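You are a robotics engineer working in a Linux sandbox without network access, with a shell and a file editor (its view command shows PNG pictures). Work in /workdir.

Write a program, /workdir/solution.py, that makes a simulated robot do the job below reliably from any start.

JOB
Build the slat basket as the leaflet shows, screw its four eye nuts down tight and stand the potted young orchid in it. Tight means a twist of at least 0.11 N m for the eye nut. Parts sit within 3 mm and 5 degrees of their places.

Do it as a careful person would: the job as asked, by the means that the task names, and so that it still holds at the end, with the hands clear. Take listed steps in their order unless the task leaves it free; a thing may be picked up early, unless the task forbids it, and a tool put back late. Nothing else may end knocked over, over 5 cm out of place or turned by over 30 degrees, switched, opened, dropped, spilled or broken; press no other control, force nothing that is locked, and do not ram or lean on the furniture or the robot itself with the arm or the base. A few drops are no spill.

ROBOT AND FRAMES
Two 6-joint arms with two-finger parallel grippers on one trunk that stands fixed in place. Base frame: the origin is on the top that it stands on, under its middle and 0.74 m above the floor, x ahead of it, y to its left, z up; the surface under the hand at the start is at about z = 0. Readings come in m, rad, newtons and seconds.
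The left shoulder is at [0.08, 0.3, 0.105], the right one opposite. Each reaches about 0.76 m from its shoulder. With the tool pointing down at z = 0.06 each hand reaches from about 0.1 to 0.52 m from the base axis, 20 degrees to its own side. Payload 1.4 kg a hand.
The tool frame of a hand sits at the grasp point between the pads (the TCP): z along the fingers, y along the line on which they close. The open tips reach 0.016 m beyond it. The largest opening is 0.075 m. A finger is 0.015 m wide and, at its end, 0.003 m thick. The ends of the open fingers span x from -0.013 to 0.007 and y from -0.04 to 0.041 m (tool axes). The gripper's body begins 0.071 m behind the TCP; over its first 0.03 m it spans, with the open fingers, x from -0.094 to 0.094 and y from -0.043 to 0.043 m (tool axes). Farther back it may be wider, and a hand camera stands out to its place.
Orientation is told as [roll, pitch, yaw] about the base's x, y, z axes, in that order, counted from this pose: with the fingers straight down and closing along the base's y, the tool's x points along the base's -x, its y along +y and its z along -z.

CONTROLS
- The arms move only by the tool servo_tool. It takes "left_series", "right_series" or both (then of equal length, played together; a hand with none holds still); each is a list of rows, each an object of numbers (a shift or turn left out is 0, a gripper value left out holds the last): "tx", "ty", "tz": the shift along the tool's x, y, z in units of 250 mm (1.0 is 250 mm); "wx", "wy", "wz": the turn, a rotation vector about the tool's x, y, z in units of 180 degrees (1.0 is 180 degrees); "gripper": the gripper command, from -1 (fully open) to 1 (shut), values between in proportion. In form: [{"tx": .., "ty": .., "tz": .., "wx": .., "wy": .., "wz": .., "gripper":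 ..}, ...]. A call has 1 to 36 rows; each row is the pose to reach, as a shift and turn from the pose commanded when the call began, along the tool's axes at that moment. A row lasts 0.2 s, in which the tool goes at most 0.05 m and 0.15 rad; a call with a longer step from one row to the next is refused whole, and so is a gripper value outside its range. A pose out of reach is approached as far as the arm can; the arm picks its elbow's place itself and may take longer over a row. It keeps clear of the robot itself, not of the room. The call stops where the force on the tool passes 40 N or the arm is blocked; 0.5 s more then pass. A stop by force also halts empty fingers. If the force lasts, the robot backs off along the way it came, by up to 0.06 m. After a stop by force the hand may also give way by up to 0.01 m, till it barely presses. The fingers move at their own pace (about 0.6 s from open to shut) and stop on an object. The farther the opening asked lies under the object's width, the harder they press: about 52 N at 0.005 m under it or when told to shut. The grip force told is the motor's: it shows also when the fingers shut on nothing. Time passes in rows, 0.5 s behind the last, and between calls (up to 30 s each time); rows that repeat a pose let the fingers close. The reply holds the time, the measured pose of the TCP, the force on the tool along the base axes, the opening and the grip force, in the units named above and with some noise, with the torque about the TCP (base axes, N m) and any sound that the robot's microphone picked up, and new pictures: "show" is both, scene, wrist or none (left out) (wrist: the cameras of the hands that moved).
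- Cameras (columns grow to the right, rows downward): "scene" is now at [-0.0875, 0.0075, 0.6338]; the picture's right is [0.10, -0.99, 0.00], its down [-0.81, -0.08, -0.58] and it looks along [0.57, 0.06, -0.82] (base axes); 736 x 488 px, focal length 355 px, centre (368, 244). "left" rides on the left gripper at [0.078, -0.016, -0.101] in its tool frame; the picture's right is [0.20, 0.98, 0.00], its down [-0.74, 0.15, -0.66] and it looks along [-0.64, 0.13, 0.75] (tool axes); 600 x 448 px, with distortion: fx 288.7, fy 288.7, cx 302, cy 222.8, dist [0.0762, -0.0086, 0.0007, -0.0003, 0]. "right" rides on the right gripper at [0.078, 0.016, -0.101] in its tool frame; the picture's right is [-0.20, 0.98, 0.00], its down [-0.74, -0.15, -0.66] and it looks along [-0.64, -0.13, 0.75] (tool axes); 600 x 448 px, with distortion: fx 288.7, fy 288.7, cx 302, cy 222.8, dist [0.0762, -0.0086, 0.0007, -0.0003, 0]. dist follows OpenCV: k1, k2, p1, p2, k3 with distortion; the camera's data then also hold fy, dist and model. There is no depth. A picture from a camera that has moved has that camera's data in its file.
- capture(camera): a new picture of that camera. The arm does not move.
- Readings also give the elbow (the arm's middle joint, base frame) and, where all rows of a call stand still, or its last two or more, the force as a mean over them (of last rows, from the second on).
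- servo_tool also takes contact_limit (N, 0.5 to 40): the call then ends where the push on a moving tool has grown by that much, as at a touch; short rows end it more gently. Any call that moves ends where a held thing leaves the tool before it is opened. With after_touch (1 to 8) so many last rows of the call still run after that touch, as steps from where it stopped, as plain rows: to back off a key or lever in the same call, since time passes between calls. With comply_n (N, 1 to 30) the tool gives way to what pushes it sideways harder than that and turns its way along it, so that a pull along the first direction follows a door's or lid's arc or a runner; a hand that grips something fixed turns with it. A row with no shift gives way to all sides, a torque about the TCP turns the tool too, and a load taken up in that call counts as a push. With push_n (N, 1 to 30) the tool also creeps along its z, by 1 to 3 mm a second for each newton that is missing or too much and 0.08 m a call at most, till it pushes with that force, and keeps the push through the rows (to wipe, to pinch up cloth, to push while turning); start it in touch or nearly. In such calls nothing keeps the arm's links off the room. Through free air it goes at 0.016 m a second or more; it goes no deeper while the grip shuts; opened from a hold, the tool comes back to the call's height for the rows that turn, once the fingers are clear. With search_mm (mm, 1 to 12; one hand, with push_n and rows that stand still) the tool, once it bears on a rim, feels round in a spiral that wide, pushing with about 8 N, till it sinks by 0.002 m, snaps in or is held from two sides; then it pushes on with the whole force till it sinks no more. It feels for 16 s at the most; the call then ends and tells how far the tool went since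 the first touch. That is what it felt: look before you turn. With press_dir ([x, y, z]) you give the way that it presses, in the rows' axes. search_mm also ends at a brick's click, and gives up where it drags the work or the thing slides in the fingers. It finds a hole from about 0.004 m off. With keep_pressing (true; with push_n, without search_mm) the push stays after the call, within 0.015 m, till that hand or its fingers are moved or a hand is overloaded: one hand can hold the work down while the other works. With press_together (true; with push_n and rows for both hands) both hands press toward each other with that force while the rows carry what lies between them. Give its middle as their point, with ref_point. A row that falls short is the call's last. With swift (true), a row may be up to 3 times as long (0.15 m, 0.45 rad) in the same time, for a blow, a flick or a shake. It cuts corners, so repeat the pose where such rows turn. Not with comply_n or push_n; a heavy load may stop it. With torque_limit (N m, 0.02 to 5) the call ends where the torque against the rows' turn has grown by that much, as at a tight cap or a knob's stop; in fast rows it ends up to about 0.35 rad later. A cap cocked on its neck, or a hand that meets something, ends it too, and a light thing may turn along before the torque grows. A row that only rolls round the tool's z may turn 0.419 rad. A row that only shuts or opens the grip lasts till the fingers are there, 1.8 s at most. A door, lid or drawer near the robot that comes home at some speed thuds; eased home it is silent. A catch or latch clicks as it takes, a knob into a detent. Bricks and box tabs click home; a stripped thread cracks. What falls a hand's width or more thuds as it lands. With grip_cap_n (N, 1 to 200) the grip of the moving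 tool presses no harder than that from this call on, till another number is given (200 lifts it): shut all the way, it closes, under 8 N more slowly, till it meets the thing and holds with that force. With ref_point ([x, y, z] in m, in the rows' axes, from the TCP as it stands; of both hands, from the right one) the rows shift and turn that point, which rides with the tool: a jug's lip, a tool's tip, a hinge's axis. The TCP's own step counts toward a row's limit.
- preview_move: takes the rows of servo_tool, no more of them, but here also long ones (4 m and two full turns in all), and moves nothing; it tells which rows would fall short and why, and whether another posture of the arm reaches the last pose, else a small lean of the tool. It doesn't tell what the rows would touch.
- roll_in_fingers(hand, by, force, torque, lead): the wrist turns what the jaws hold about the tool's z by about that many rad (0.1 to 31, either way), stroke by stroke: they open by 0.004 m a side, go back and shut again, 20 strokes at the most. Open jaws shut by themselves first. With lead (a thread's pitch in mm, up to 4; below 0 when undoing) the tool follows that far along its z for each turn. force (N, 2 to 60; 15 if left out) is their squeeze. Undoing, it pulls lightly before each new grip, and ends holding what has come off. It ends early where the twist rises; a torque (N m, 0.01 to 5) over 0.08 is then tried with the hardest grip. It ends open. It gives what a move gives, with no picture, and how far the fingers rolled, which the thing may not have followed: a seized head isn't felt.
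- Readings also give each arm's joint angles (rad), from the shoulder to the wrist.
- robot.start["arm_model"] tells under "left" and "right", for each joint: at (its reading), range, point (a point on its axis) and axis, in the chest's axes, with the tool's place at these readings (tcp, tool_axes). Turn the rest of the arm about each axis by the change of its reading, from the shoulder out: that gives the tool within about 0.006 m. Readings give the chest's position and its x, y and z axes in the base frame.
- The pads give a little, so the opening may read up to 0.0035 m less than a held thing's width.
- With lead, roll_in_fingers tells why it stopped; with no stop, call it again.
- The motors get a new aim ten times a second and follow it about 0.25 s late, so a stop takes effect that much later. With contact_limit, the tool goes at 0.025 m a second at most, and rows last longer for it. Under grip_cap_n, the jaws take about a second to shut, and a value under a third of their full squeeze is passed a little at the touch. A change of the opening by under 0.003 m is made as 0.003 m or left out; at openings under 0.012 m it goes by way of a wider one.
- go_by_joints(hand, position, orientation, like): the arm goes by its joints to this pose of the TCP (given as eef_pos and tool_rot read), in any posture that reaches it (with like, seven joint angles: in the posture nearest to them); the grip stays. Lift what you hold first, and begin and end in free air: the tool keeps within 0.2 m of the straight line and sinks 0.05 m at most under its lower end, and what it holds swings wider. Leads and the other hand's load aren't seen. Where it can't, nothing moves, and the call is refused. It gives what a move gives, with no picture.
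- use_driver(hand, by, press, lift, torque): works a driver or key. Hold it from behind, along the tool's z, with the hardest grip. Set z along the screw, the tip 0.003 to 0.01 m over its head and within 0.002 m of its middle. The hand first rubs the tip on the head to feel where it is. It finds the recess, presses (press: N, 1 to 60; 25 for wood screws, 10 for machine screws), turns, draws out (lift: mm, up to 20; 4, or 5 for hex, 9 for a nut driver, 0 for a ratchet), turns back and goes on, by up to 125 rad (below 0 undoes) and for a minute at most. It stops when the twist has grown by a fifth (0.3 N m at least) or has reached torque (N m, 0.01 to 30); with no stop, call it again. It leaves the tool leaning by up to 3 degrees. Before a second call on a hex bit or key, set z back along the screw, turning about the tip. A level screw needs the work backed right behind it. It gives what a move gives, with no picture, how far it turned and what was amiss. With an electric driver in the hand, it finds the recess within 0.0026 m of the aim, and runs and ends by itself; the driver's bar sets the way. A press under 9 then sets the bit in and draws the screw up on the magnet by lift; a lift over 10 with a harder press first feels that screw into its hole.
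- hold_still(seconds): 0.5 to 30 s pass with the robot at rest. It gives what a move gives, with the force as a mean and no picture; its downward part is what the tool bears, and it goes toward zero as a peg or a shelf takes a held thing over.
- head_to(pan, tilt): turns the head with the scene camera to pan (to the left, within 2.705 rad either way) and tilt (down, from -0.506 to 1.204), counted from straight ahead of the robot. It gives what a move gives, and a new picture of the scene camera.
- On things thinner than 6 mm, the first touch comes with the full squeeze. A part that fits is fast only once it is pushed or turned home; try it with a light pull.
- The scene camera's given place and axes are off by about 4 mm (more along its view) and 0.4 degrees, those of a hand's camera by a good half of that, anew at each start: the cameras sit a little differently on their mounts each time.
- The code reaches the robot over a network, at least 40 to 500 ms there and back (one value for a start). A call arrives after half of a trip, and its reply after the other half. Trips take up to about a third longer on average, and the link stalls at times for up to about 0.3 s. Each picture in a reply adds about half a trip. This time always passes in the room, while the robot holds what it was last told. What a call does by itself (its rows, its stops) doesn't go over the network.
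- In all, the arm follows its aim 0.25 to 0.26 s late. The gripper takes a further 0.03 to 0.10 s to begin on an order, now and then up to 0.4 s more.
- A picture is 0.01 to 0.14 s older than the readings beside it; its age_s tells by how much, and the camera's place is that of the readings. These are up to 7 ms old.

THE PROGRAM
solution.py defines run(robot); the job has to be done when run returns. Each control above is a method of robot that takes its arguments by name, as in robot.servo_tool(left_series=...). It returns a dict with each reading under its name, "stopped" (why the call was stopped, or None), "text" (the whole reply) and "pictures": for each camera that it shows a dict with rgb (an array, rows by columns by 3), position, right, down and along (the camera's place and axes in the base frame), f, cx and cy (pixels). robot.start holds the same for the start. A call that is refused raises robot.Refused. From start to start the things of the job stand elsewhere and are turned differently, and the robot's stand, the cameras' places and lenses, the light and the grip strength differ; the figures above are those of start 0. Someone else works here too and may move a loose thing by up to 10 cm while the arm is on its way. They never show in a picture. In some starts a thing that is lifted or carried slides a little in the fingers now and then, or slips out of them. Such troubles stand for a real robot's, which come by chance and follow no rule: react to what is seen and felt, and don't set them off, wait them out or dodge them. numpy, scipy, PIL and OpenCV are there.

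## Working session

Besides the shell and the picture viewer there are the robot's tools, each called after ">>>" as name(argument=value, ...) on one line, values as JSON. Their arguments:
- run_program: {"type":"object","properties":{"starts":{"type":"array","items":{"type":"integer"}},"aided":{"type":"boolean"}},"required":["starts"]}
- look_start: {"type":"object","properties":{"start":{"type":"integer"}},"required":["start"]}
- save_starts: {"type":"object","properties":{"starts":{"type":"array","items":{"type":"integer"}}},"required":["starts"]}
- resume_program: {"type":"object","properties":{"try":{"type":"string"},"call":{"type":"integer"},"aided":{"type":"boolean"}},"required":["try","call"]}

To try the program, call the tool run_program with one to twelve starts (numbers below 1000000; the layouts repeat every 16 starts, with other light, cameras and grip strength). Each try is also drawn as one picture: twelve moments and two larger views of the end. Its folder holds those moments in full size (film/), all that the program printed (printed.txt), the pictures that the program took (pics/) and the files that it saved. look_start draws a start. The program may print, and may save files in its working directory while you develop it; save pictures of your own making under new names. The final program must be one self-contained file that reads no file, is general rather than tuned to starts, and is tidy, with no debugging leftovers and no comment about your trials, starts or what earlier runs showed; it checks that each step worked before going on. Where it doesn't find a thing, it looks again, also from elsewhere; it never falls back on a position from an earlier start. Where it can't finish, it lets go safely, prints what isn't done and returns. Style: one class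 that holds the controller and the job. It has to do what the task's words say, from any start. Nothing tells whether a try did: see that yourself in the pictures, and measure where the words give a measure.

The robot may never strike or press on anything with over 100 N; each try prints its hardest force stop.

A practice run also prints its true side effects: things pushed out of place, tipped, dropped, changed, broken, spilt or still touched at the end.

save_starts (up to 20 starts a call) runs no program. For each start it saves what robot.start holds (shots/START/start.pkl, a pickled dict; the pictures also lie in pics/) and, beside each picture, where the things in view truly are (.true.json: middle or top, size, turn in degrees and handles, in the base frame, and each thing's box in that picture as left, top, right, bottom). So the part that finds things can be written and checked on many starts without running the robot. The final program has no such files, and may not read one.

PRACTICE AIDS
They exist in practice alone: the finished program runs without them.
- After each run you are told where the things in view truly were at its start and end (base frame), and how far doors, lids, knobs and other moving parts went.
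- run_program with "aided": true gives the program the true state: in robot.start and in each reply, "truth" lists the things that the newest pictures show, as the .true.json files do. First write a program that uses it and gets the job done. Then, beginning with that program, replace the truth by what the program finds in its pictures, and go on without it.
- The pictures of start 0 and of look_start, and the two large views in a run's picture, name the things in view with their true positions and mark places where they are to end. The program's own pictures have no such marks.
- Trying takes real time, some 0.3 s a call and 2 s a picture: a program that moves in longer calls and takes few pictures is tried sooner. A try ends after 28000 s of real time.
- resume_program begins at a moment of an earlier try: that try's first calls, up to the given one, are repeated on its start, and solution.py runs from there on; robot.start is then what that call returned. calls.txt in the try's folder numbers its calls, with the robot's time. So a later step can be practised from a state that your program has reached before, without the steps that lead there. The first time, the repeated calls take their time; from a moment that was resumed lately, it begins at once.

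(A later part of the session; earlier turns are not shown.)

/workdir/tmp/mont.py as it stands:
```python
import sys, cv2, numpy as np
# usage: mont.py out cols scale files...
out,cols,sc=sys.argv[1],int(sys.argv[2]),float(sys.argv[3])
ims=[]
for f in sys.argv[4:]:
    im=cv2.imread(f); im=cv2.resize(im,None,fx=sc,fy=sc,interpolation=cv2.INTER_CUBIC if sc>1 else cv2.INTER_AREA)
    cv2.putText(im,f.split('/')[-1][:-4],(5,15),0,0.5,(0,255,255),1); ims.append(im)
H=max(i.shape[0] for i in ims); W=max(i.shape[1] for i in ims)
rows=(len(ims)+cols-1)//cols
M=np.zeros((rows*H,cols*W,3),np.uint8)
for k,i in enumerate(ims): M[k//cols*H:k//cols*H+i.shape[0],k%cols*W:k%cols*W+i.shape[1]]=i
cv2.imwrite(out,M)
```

View /workdir/tmp/o.png

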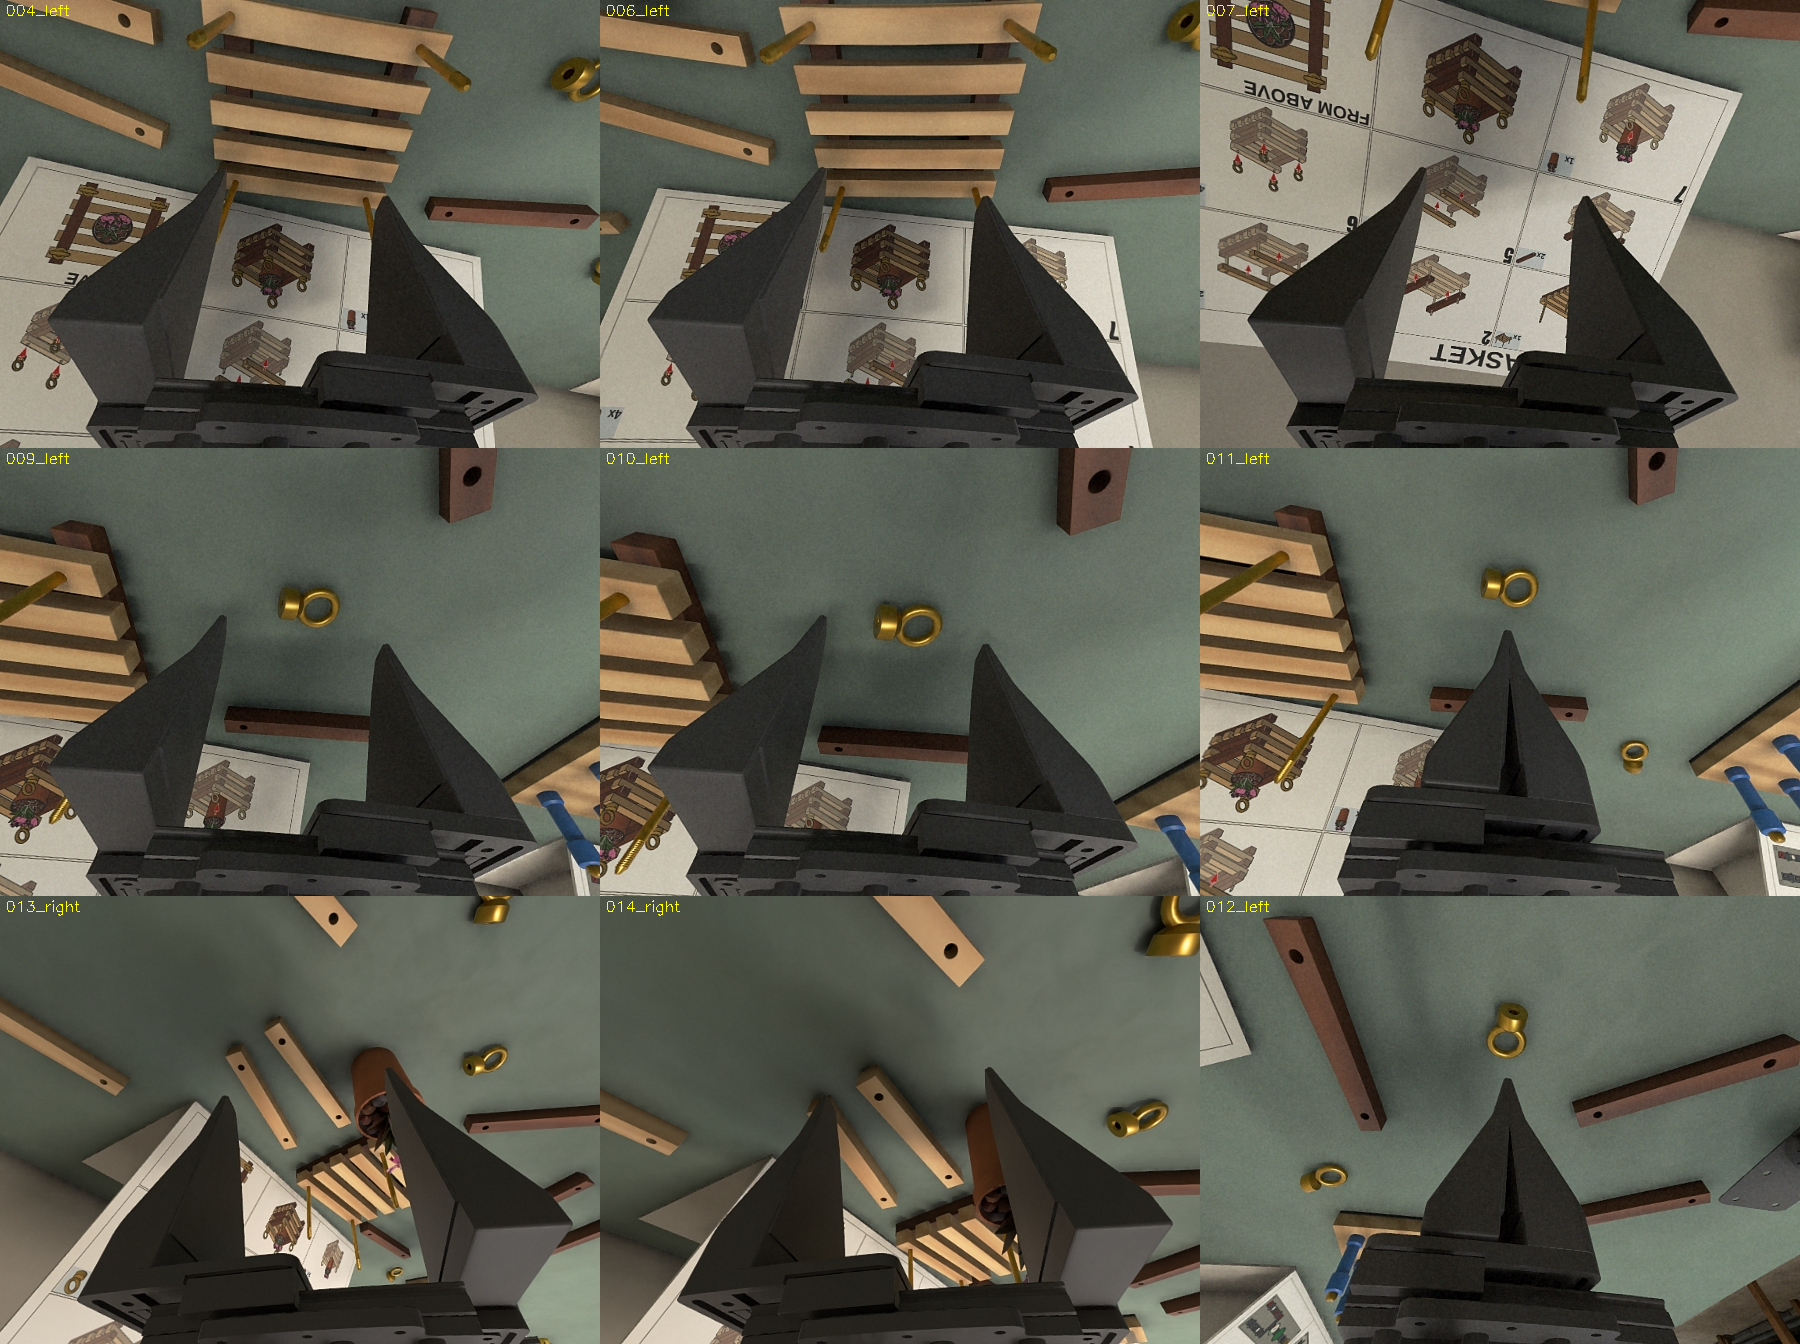

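View /workdir/tmp/o2.png

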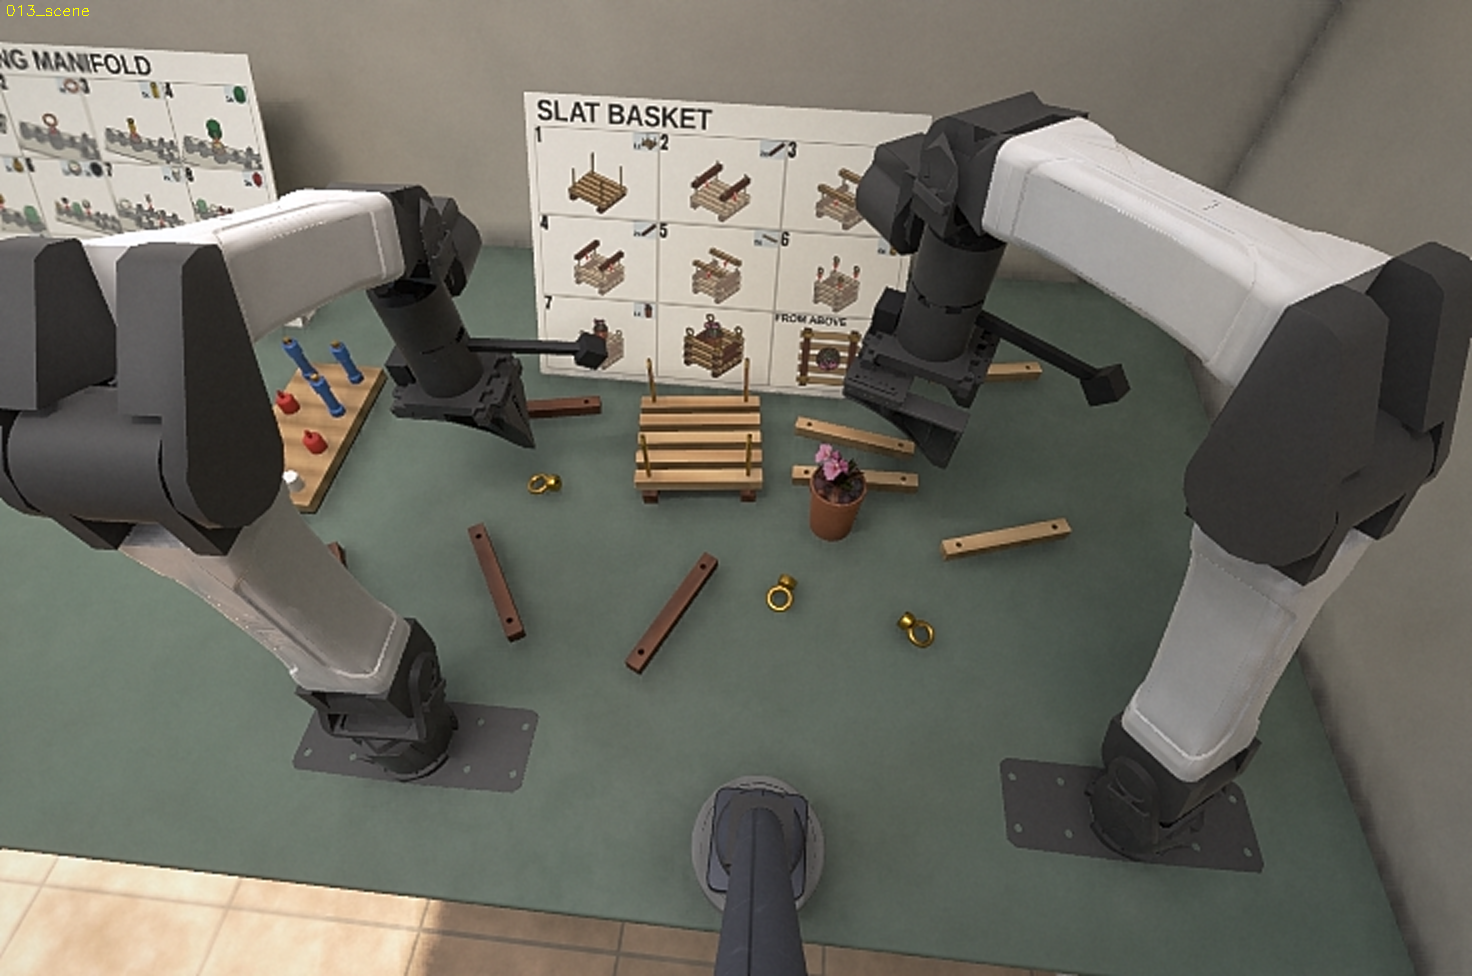

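```bash
cd /workdir; mkdir -p dev; cat > dev/lib.py <<'E'
import numpy as np, time, pickle, cv2
from scipy.spatial.transform import Rotation as Rot
np.set_printoptions(suppress=True,linewidth=160,precision=4)
R0=np.diag([-1.,1,-1])
def rpy(r): return Rot.from_euler('xyz',r).as_matrix()@R0
def rv(v): return Rot.from_rotvec(v).as_matrix()
def lg(R): return Rot.from_matrix(R).as_rotvec()
J=[0,1,3,4,5,6]
class Kin:
    def __init__(s,start,h):
        m=start['arm_model'][h]; c=np.array(start['chest position'])
        s.at=np.array(m['at'])[J]; s.rng=np.array(m['range'])[J]
        s.pt=np.array(m['point'])[J]+c; a=np.array(m['axis'])[J]; s.ax=a/np.linalg.norm(a,axis=1)[:,None]
        s.tcp=np.array(m['tcp'])+c; s.R=Rot.from_matrix(np.array(m['tool_axes']).T).as_matrix()
    def fk(s,q,jac=False):
        R=np.eye(3); t=np.zeros(3); P=[];A=[]
        for i in range(6):
            P.append(R@s.pt[i]+t); A.append(R@s.ax[i])
            Ri=rv(s.ax[i]*(q[i]-s.at[i])); t=t+R@(s.pt[i]-Ri@s.pt[i]); R=R@Ri
        p=R@s.tcp+t
        if jac:
            P=np.array(P);A=np.array(A)
            return p,R@s.R,np.vstack([np.cross(A,p-P).T,A.T]),P,A
        return p,R@s.R
    def ik(s,p,R,q0=None):
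        q=np.array(s.at if q0 is None else q0,float)
        for it in range(60):
            pp,RR,Jc,_,_=s.fk(q,True)
            e=np.r_[p-pp,lg(R@RR.T)*0.2]; Jc[3:]*=0.2
            if np.linalg.norm(e)<1e-5: break
            dq=np.linalg.solve(Jc.T@Jc+1e-4*np.eye(6),Jc.T@e); dq*=min(1,0.4/np.abs(dq).max())
            q=q+dq
        mar=min((q-s.rng[:,0]).min(),(s.rng[:,1]-q).min())
        return q,(mar if np.linalg.norm(e)<1e-3 else -9)
class C:
    def __init__(s,robot,start=None):
        s.r=robot; s.last=robot.start; s.log=[robot.start]
        st=robot.start if 'arm_model' in robot.start else pickle.load(open('/workdir/shots/0/start.pkl','rb'))
        s.k={h:Kin(st,h) for h in('left','right')}
    def pose(s,h):
        return np.array(s.last[h+'_eef_pos']), rpy(s.last[h+'_tool_rot'])
    def q(s,h): return np.array(s.last[h+'_joint angles'])[J]
    def call(s,name,**kw):
        s.last=getattr(s.r,name)(**kw); s.log.append(s.last); return s.last
    def rel(s,h,d,w=(0,0,0),grip=None,show='none',step=0.025,astep=0.12,hold=0,**kw):
        "d,w in base axes"
        p0,Ra=s.pose(h); d=Ra.T@np.array(d,float); w=Ra.T@np.array(w,float)
        n=int(max(1,np.ceil(np.linalg.norm(d)/step),np.ceil(np.linalg.norm(w)/astep))); n=min(n,36-hold)
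        rows=[]
        for i in list(range(1,n+1))+[n]*hold:
            a=d*i/n/0.25; b=w*i/n/np.pi
            row=dict(tx=a[0],ty=a[1],tz=a[2],wx=b[0],wy=b[1],wz=b[2])
            if grip is not None: row['gripper']=grip
            rows.append(row)
        return s.call('servo_tool',**{h+'_series':rows},show=show,**kw)
    def move(s,h,p,R,**kw):
        p0,Ra=s.pose(h); p=np.array(p,float)
        s.rel(h,p-p0,lg(R@Ra.T),**kw)
        p1,R1=s.pose(h)
        print(len(s.log)-1,'move',h,np.round(p,4),'err',np.round((p1-p)*1000,1),np.round(np.degrees(lg(R1@R.T)),2),s.last['stopped'],s.last[h+'_force'],'t',s.last['time_s'],'OOR' if 'out of reach' in s.last['text'] else '')
    def say(s,h,tag=''):
        L=s.last; print(len(s.log)-1,tag,h,L[h+'_eef_pos'],L[h+'_tool_rot'],'F',L[h+'_force'],'T',L[h+'_wrist_torque'],'w',L[h+'_grip_width'],L[h+'_gripper_force'],L['stopped'],'t',L['time_s'],s.extra())
    def extra(s):
        std=('time_s','left_','right_','chest','head pan')
        return [l for l in s.last['text'].split('\n') if not l.startswith(std) and 'joints allow' not in l]
    def save(s): pickle.dump(s.log,open('log.pkl','wb'))
def look_at(target,az,el,dist,h,roll=0):
    "tool pose whose camera looks at target from azimuth az (direction of view), elevation el"
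    sg=1 if h=='left' else -1
    al=np.array([-0.64,0.13*sg,0.75]); al/=np.linalg.norm(al)
    tilt=np.radians(49.3)-el
    R=rv([0,0,az])@rv([0,-tilt,0])@R0
    R=rv(R@al*roll)@R
    return np.array(target)-R@al*dist-R@np.array([0.078,-0.016*sg,-0.101]),R
E
cat > solution.py <<'E'
import sys; sys.path.insert(0,'/workdir/dev')
from lib import *
def run(robot):
    c=C(robot); rng=np.random.default_rng(1)
    B=[t for t in robot.start['truth'] if t['name']=='slat basket floor'][0]['centre']
    for h in('left','right'):
        k=c.k[h]; n=0
        c.move(h,c.pose(h)[0]+[-0.05,0,0.06],rpy([0,-0.3,0]))
        home=c.pose(h)
        base=k.pt[0]; az0=np.arctan2(B[1]-base[1],B[0]-base[0])
        while n<16:
            az=az0+rng.uniform(-1.2,1.2); el=np.radians(rng.uniform(35,60))
            p,R=look_at([B[0],B[1],0.05],az,el,rng.uniform(0.2,0.28),h,rng.uniform(-0.3,0.3))
            R=rv(R[:,1]*0)@R
            p=p+np.array([np.cos(az),np.sin(az),0])*0.06
            if p[2]<0.15: continue
            q,m=k.ik(p,R,c.q(h))
            if m<0.05: continue
            p0,Ra=c.pose(h)
            if min(k.ik(p0+(p-p0)*f,rv(lg(R@Ra.T)*f)@Ra,q)[1] for f in(.25,.5,.75))<0.02: continue
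            c.move(h,p,R,show='wrist',grip=1,hold=1); n+=1
        c.move(h,*home)
    c.save()
E
```

```text
(no output)
```

>>> run_program(starts=[0], aided=true)

```text
start 0: the simulator could not run this start; take another
```

```bash
cd /workdir; ls runs; ls runs/004* ; cat runs/004*/printed.txt | tail
```

```text
002_start1
003_start0
004_start0
pics
printed.txt
solution.py
10 move left [0.3762 0.1305 0.1547] err [ 0.4  0.3 -0.1] [-0.07 -0.11  0.03] None [1.3, -1.3, 0.4] t 25.2 
11 move left [0.3487 0.1156 0.1532] err [0.2 0.6 0.2] [ 0.1  -0.04 -0.02] None [-1.3, 0.8, -1.2] t 27.7 
12 move left [0.3474 0.0867 0.1513] err [-0.5  0.3 -0.5] [ 0.16 -0.1  -0.08] None [1.2, -0.7, 1.0] t 30.0 
13 move left [0.3846 0.1317 0.1554] err [ 0.1 -0.2  0.8] [-0.03  0.15  0.13] None [0.9, -0.5, 0.5] t 34.1 
14 move left [0.3637 0.0546 0.1519] err [0.1 0.7 0.4] [ 0.01 -0.13 -0.15] None [0.7, 0.0, 0.3] t 39.2 
15 move left [0.3544 0.1247 0.1504] err [ 0.7 -1.4 -0.8] [-0.05 -0.29  0.29] None [1.0, -0.4, 0.0] t 42.9 
16 move left [0.3832 0.1254 0.1597] err [-1.3  0.5 -0.6] [-0.09  0.45 -0.16] None [0.7, -0.8, -0.4] t 46.2 
17 move left [0.3586 0.0602 0.1518] err [0.7 0.  0.3] [ 0.15  0.21 -0.28] None [0.2, 0.2, -0.2] t 51.4 
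18 move left [0.3487 0.2969 0.1909] err [-0.1  0.1 -0.6] [-0.16 -0.12  0.41] None [0.4, 0.6, 0.3] t 54.1 
19 move right [ 0.3477 -0.2976  0.1906] err [ 0.2  0.3 -0.1] [-0.11  0.17 -0.03] None [0.7, -0.4, 0.7] t 55.6 
```

```bash
cd /workdir
cat >> dev/lib.py <<'E'
def watchdog(sec):
    import threading, os, sys, signal
    def boom(*a): raise TimeoutError('watchdog')
    try:
        signal.signal(signal.SIGALRM,boom); signal.alarm(int(sec))
    except Exception as e: print('no alarm',e)
    def kill():
        time.sleep(sec+20); print('watchdog kill'); sys.stdout.flush(); os._exit(3)
    threading.Thread(target=kill,daemon=True).start()
E
ls runs/004_start0/pics | head -50; P=runs/004_start0/pics; python3 tmp/mont.py tmp/o.png 3 1 $P/002_left.png $P/004_left.png $P/007_left.png $P/009_left.png $P/013_left.png $P/014_left.png; cat $P/004_left.json
```

```text
000_left.json
000_left.png
000_right.json
000_right.png
000_scene.json
000_scene.png
002_left.json
002_left.png
004_left.json
004_left.png
005_left.json
005_left.png
006_left.json
006_left.png
008_left.json
008_left.png
009_left.json
009_left.png
011_left.json
011_left.png
012_left.json
012_left.png
014_left.json
014_left.png
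015_left.json
015_left.png
016_left.json
016_left.png
018_left.json
018_left.png
019_left.json
019_left.png
021_left.json
021_left.png
022_left.json
022_left.png
024_left.json
024_left.png
{"position": [0.3652, 0.1633, 0.2632], "right": [0.9837, -0.0507, 0.1726], "down": [-0.1313, -0.8579, 0.4967], "along": [0.1229, -0.5113, -0.8506], "f": 288.7, "cx": 302.0, "cy": 222.8, "fy": 288.7, "dist": [0.0762, -0.0086, 0.0007, -0.0003, 0], "model": "radial", "age_s": 0.049}[ WARN:0@0.229] global loadsave.cpp:275 findDecoder imread_('runs/004_start0/pics/007_left.png'): can't open/read file: check file path/integrity
Traceback (most recent call last):
  File "/workdir/tmp/mont.py", line 6, in <module>
    im=cv2.imread(f); im=cv2.resize(im,None,fx=sc,fy=sc,interpolation=cv2.INTER_CUBIC if sc>1 else cv2.INTER_AREA)
                         ~~~~~~~~~~^^^^^^^^^^^^^^^^^^^^^^^^^^^^^^^^^^^^^^^^^^^^^^^^^^^^^^^^^^^^^^^^^^^^^^^^^^^^^^^
cv2.error: OpenCV(4.12.0) /io/opencv/modules/imgproc/src/resize.cpp:4208: error: (-215:Assertion failed) !ssize.empty() in function 'resize'
```

View /workdir/tmp/o.png

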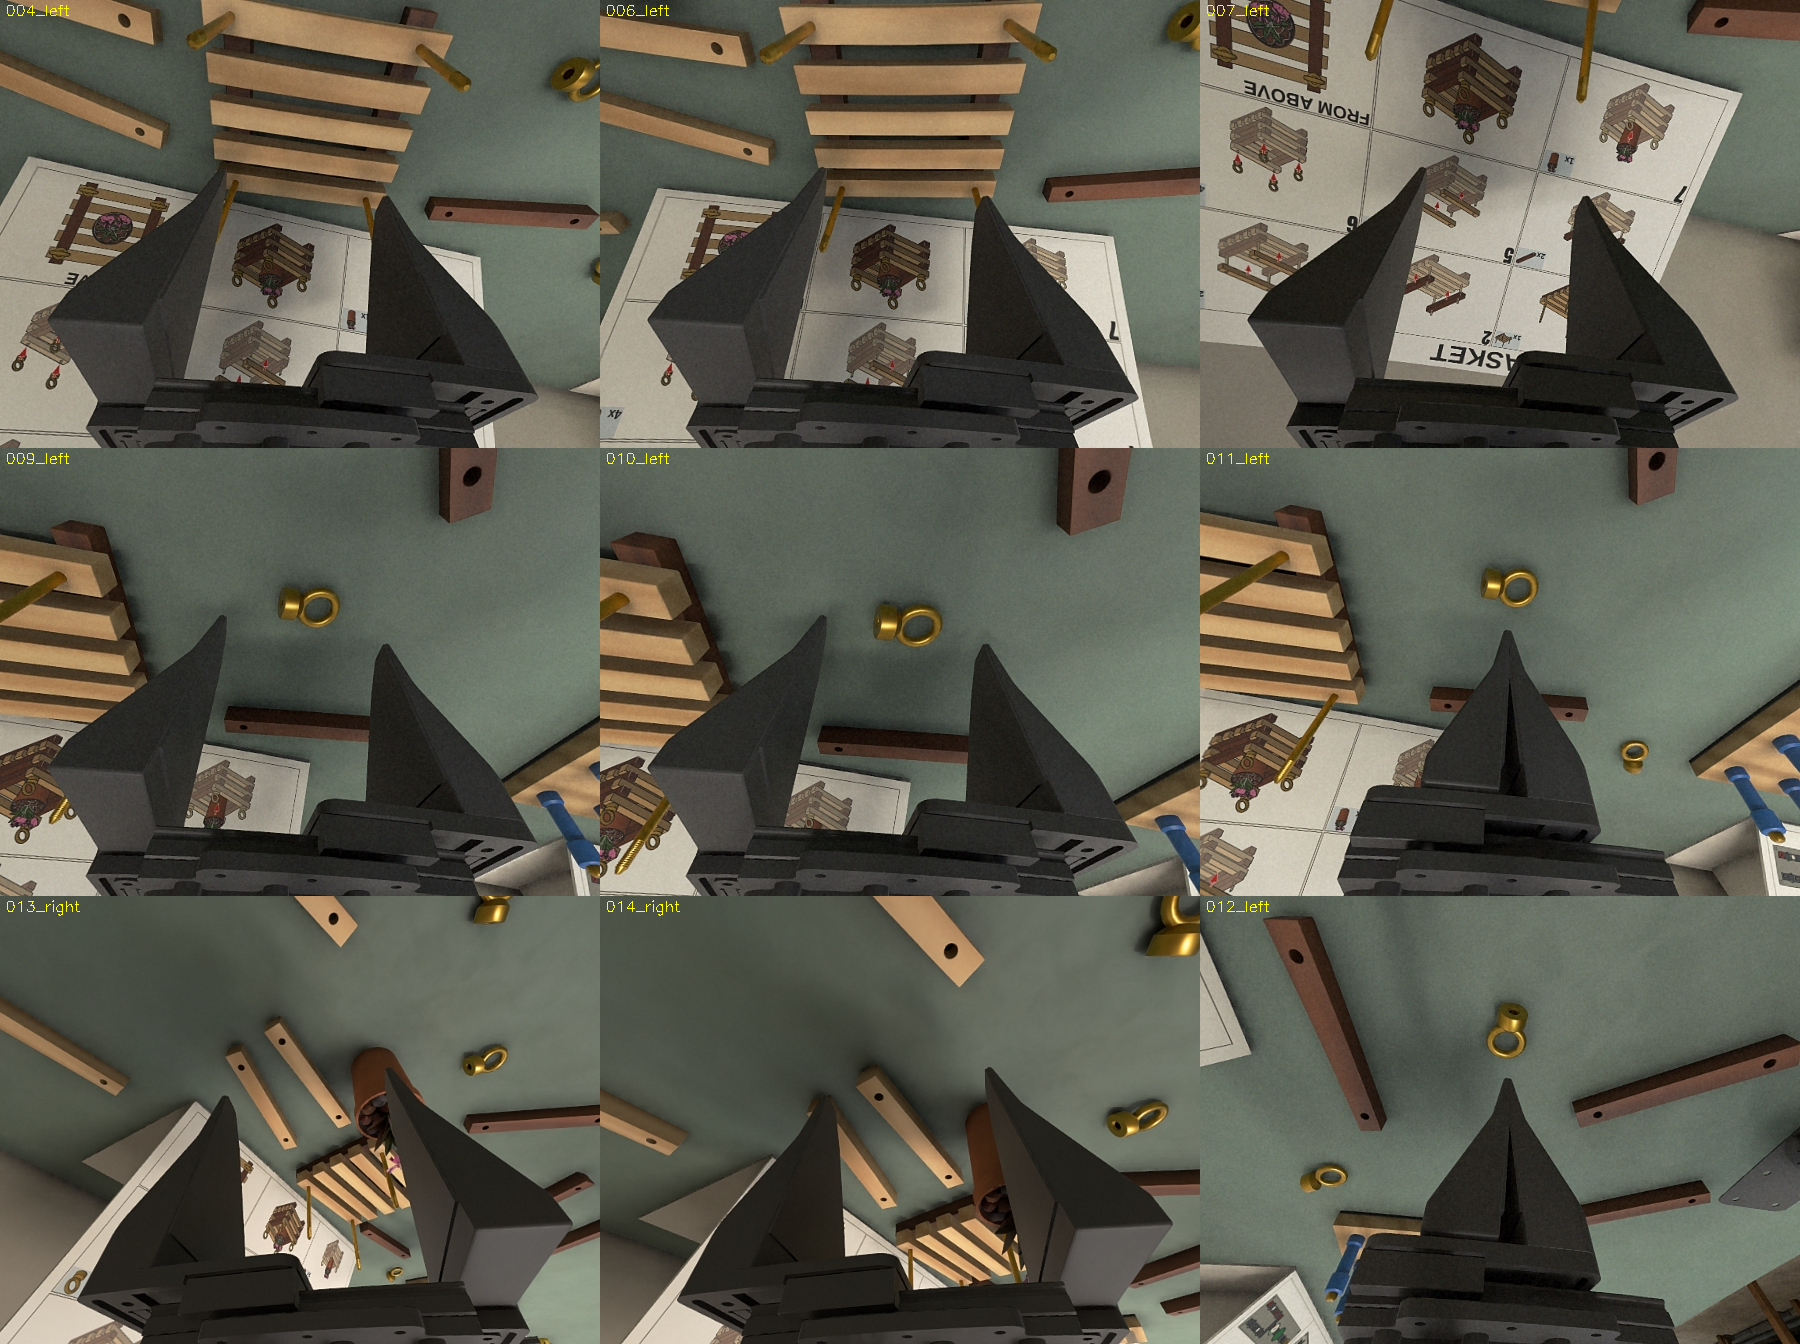

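```bash
cd /workdir; cat > dev/geo.py <<'E'
import numpy as np, cv2, json
from scipy.spatial.transform import Rotation as Rot
np.set_printoptions(suppress=True,linewidth=160,precision=4)
def rv(v): return Rot.from_rotvec(v).as_matrix()
def lg(R): return Rot.from_matrix(R).as_rotvec()
def load(f):
    d=json.load(open(f[:-4]+'.json')); d['rgb']=cv2.imread(f)[:,:,::-1].copy(); return d
class Cam:
    def __init__(s,d):
        s.p=np.array(d['position'],float); s.R=Rot.from_matrix(np.array([d['right'],d['down'],d['along']]).T).as_matrix()
        s.K=np.array([[d['f'],0,d['cx']],[0,d.get('fy',d['f']),d['cy']],[0,0,1]]); s.D=np.array(d.get('dist',np.zeros(5)),float); s.rgb=d['rgb']
    def proj(s,P):
        c=(np.atleast_2d(P)-s.p)@s.R; x,y=c[:,0]/c[:,2],c[:,1]/c[:,2]; r=x*x+y*y; k1,k2,p1,p2,k3=s.D
        g=1+k1*r+k2*r*r+k3*r**3
        u=x*g+2*p1*x*y+p2*(r+2*x*x); v=y*g+p1*(r+2*y*y)+2*p2*x*y
        uv=np.c_[s.K[0,0]*u+s.K[0,2],s.K[1,1]*v+s.K[1,2]]; uv[(c[:,2]<0.01)|(r>3)]=np.nan
        return uv
    def ray(s,uv):
        n=cv2.undistortPoints(np.array(uv,float).reshape(-1,1,2),s.K,s.D).reshape(-1,2)
        return np.c_[n,np.ones(len(n))]@s.R.T
    def onz(s,uv,z):
        r=s.ray(uv); return s.p+r*((z-s.p[2])/r[:,2:])
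E
cat > tmp/ov.py <<'E'
import sys; sys.path.insert(0,'dev')
from geo import *
import glob
th=json.load(open('shots/0/pics/000_scene.true.json'))['things']
fs=sorted(glob.glob('runs/004_start0/pics/*_left.png'))[1:]
ims=[]
for f in fs[:12:2]:
    c=Cam(load(f)); im=c.rgb[:,:,::-1].copy()
    for t in th:
        R=rv([0,0,np.radians(t['yaw'])]); C=np.array(t['centre'])
        if t['name'].endswith(' slat'): P=[C+R@[s*0.055,0,0.007] for s in(-1,1)]
        elif 'floor' in t['name']: P=[C+R@[a*0.055,b*0.055,z-0.049] for a in(-1,1) for b in(-1,1) for z in(0.024,0.097)]
        else: P=[C]
        for u in c.proj(np.array(P)):
            if np.isfinite(u[0]): cv2.circle(im,tuple(np.round(u).astype(int)),2,(255,0,255),-1)
    cv2.putText(im,f[-12:-4],(5,440),0,0.5,(0,255,255),1); ims.append(im)
cv2.imwrite('tmp/o.png',np.vstack([np.hstack(ims[:3]),np.hstack(ims[3:])]))
E
python3 tmp/ov.py
```

```text
(no output)
```

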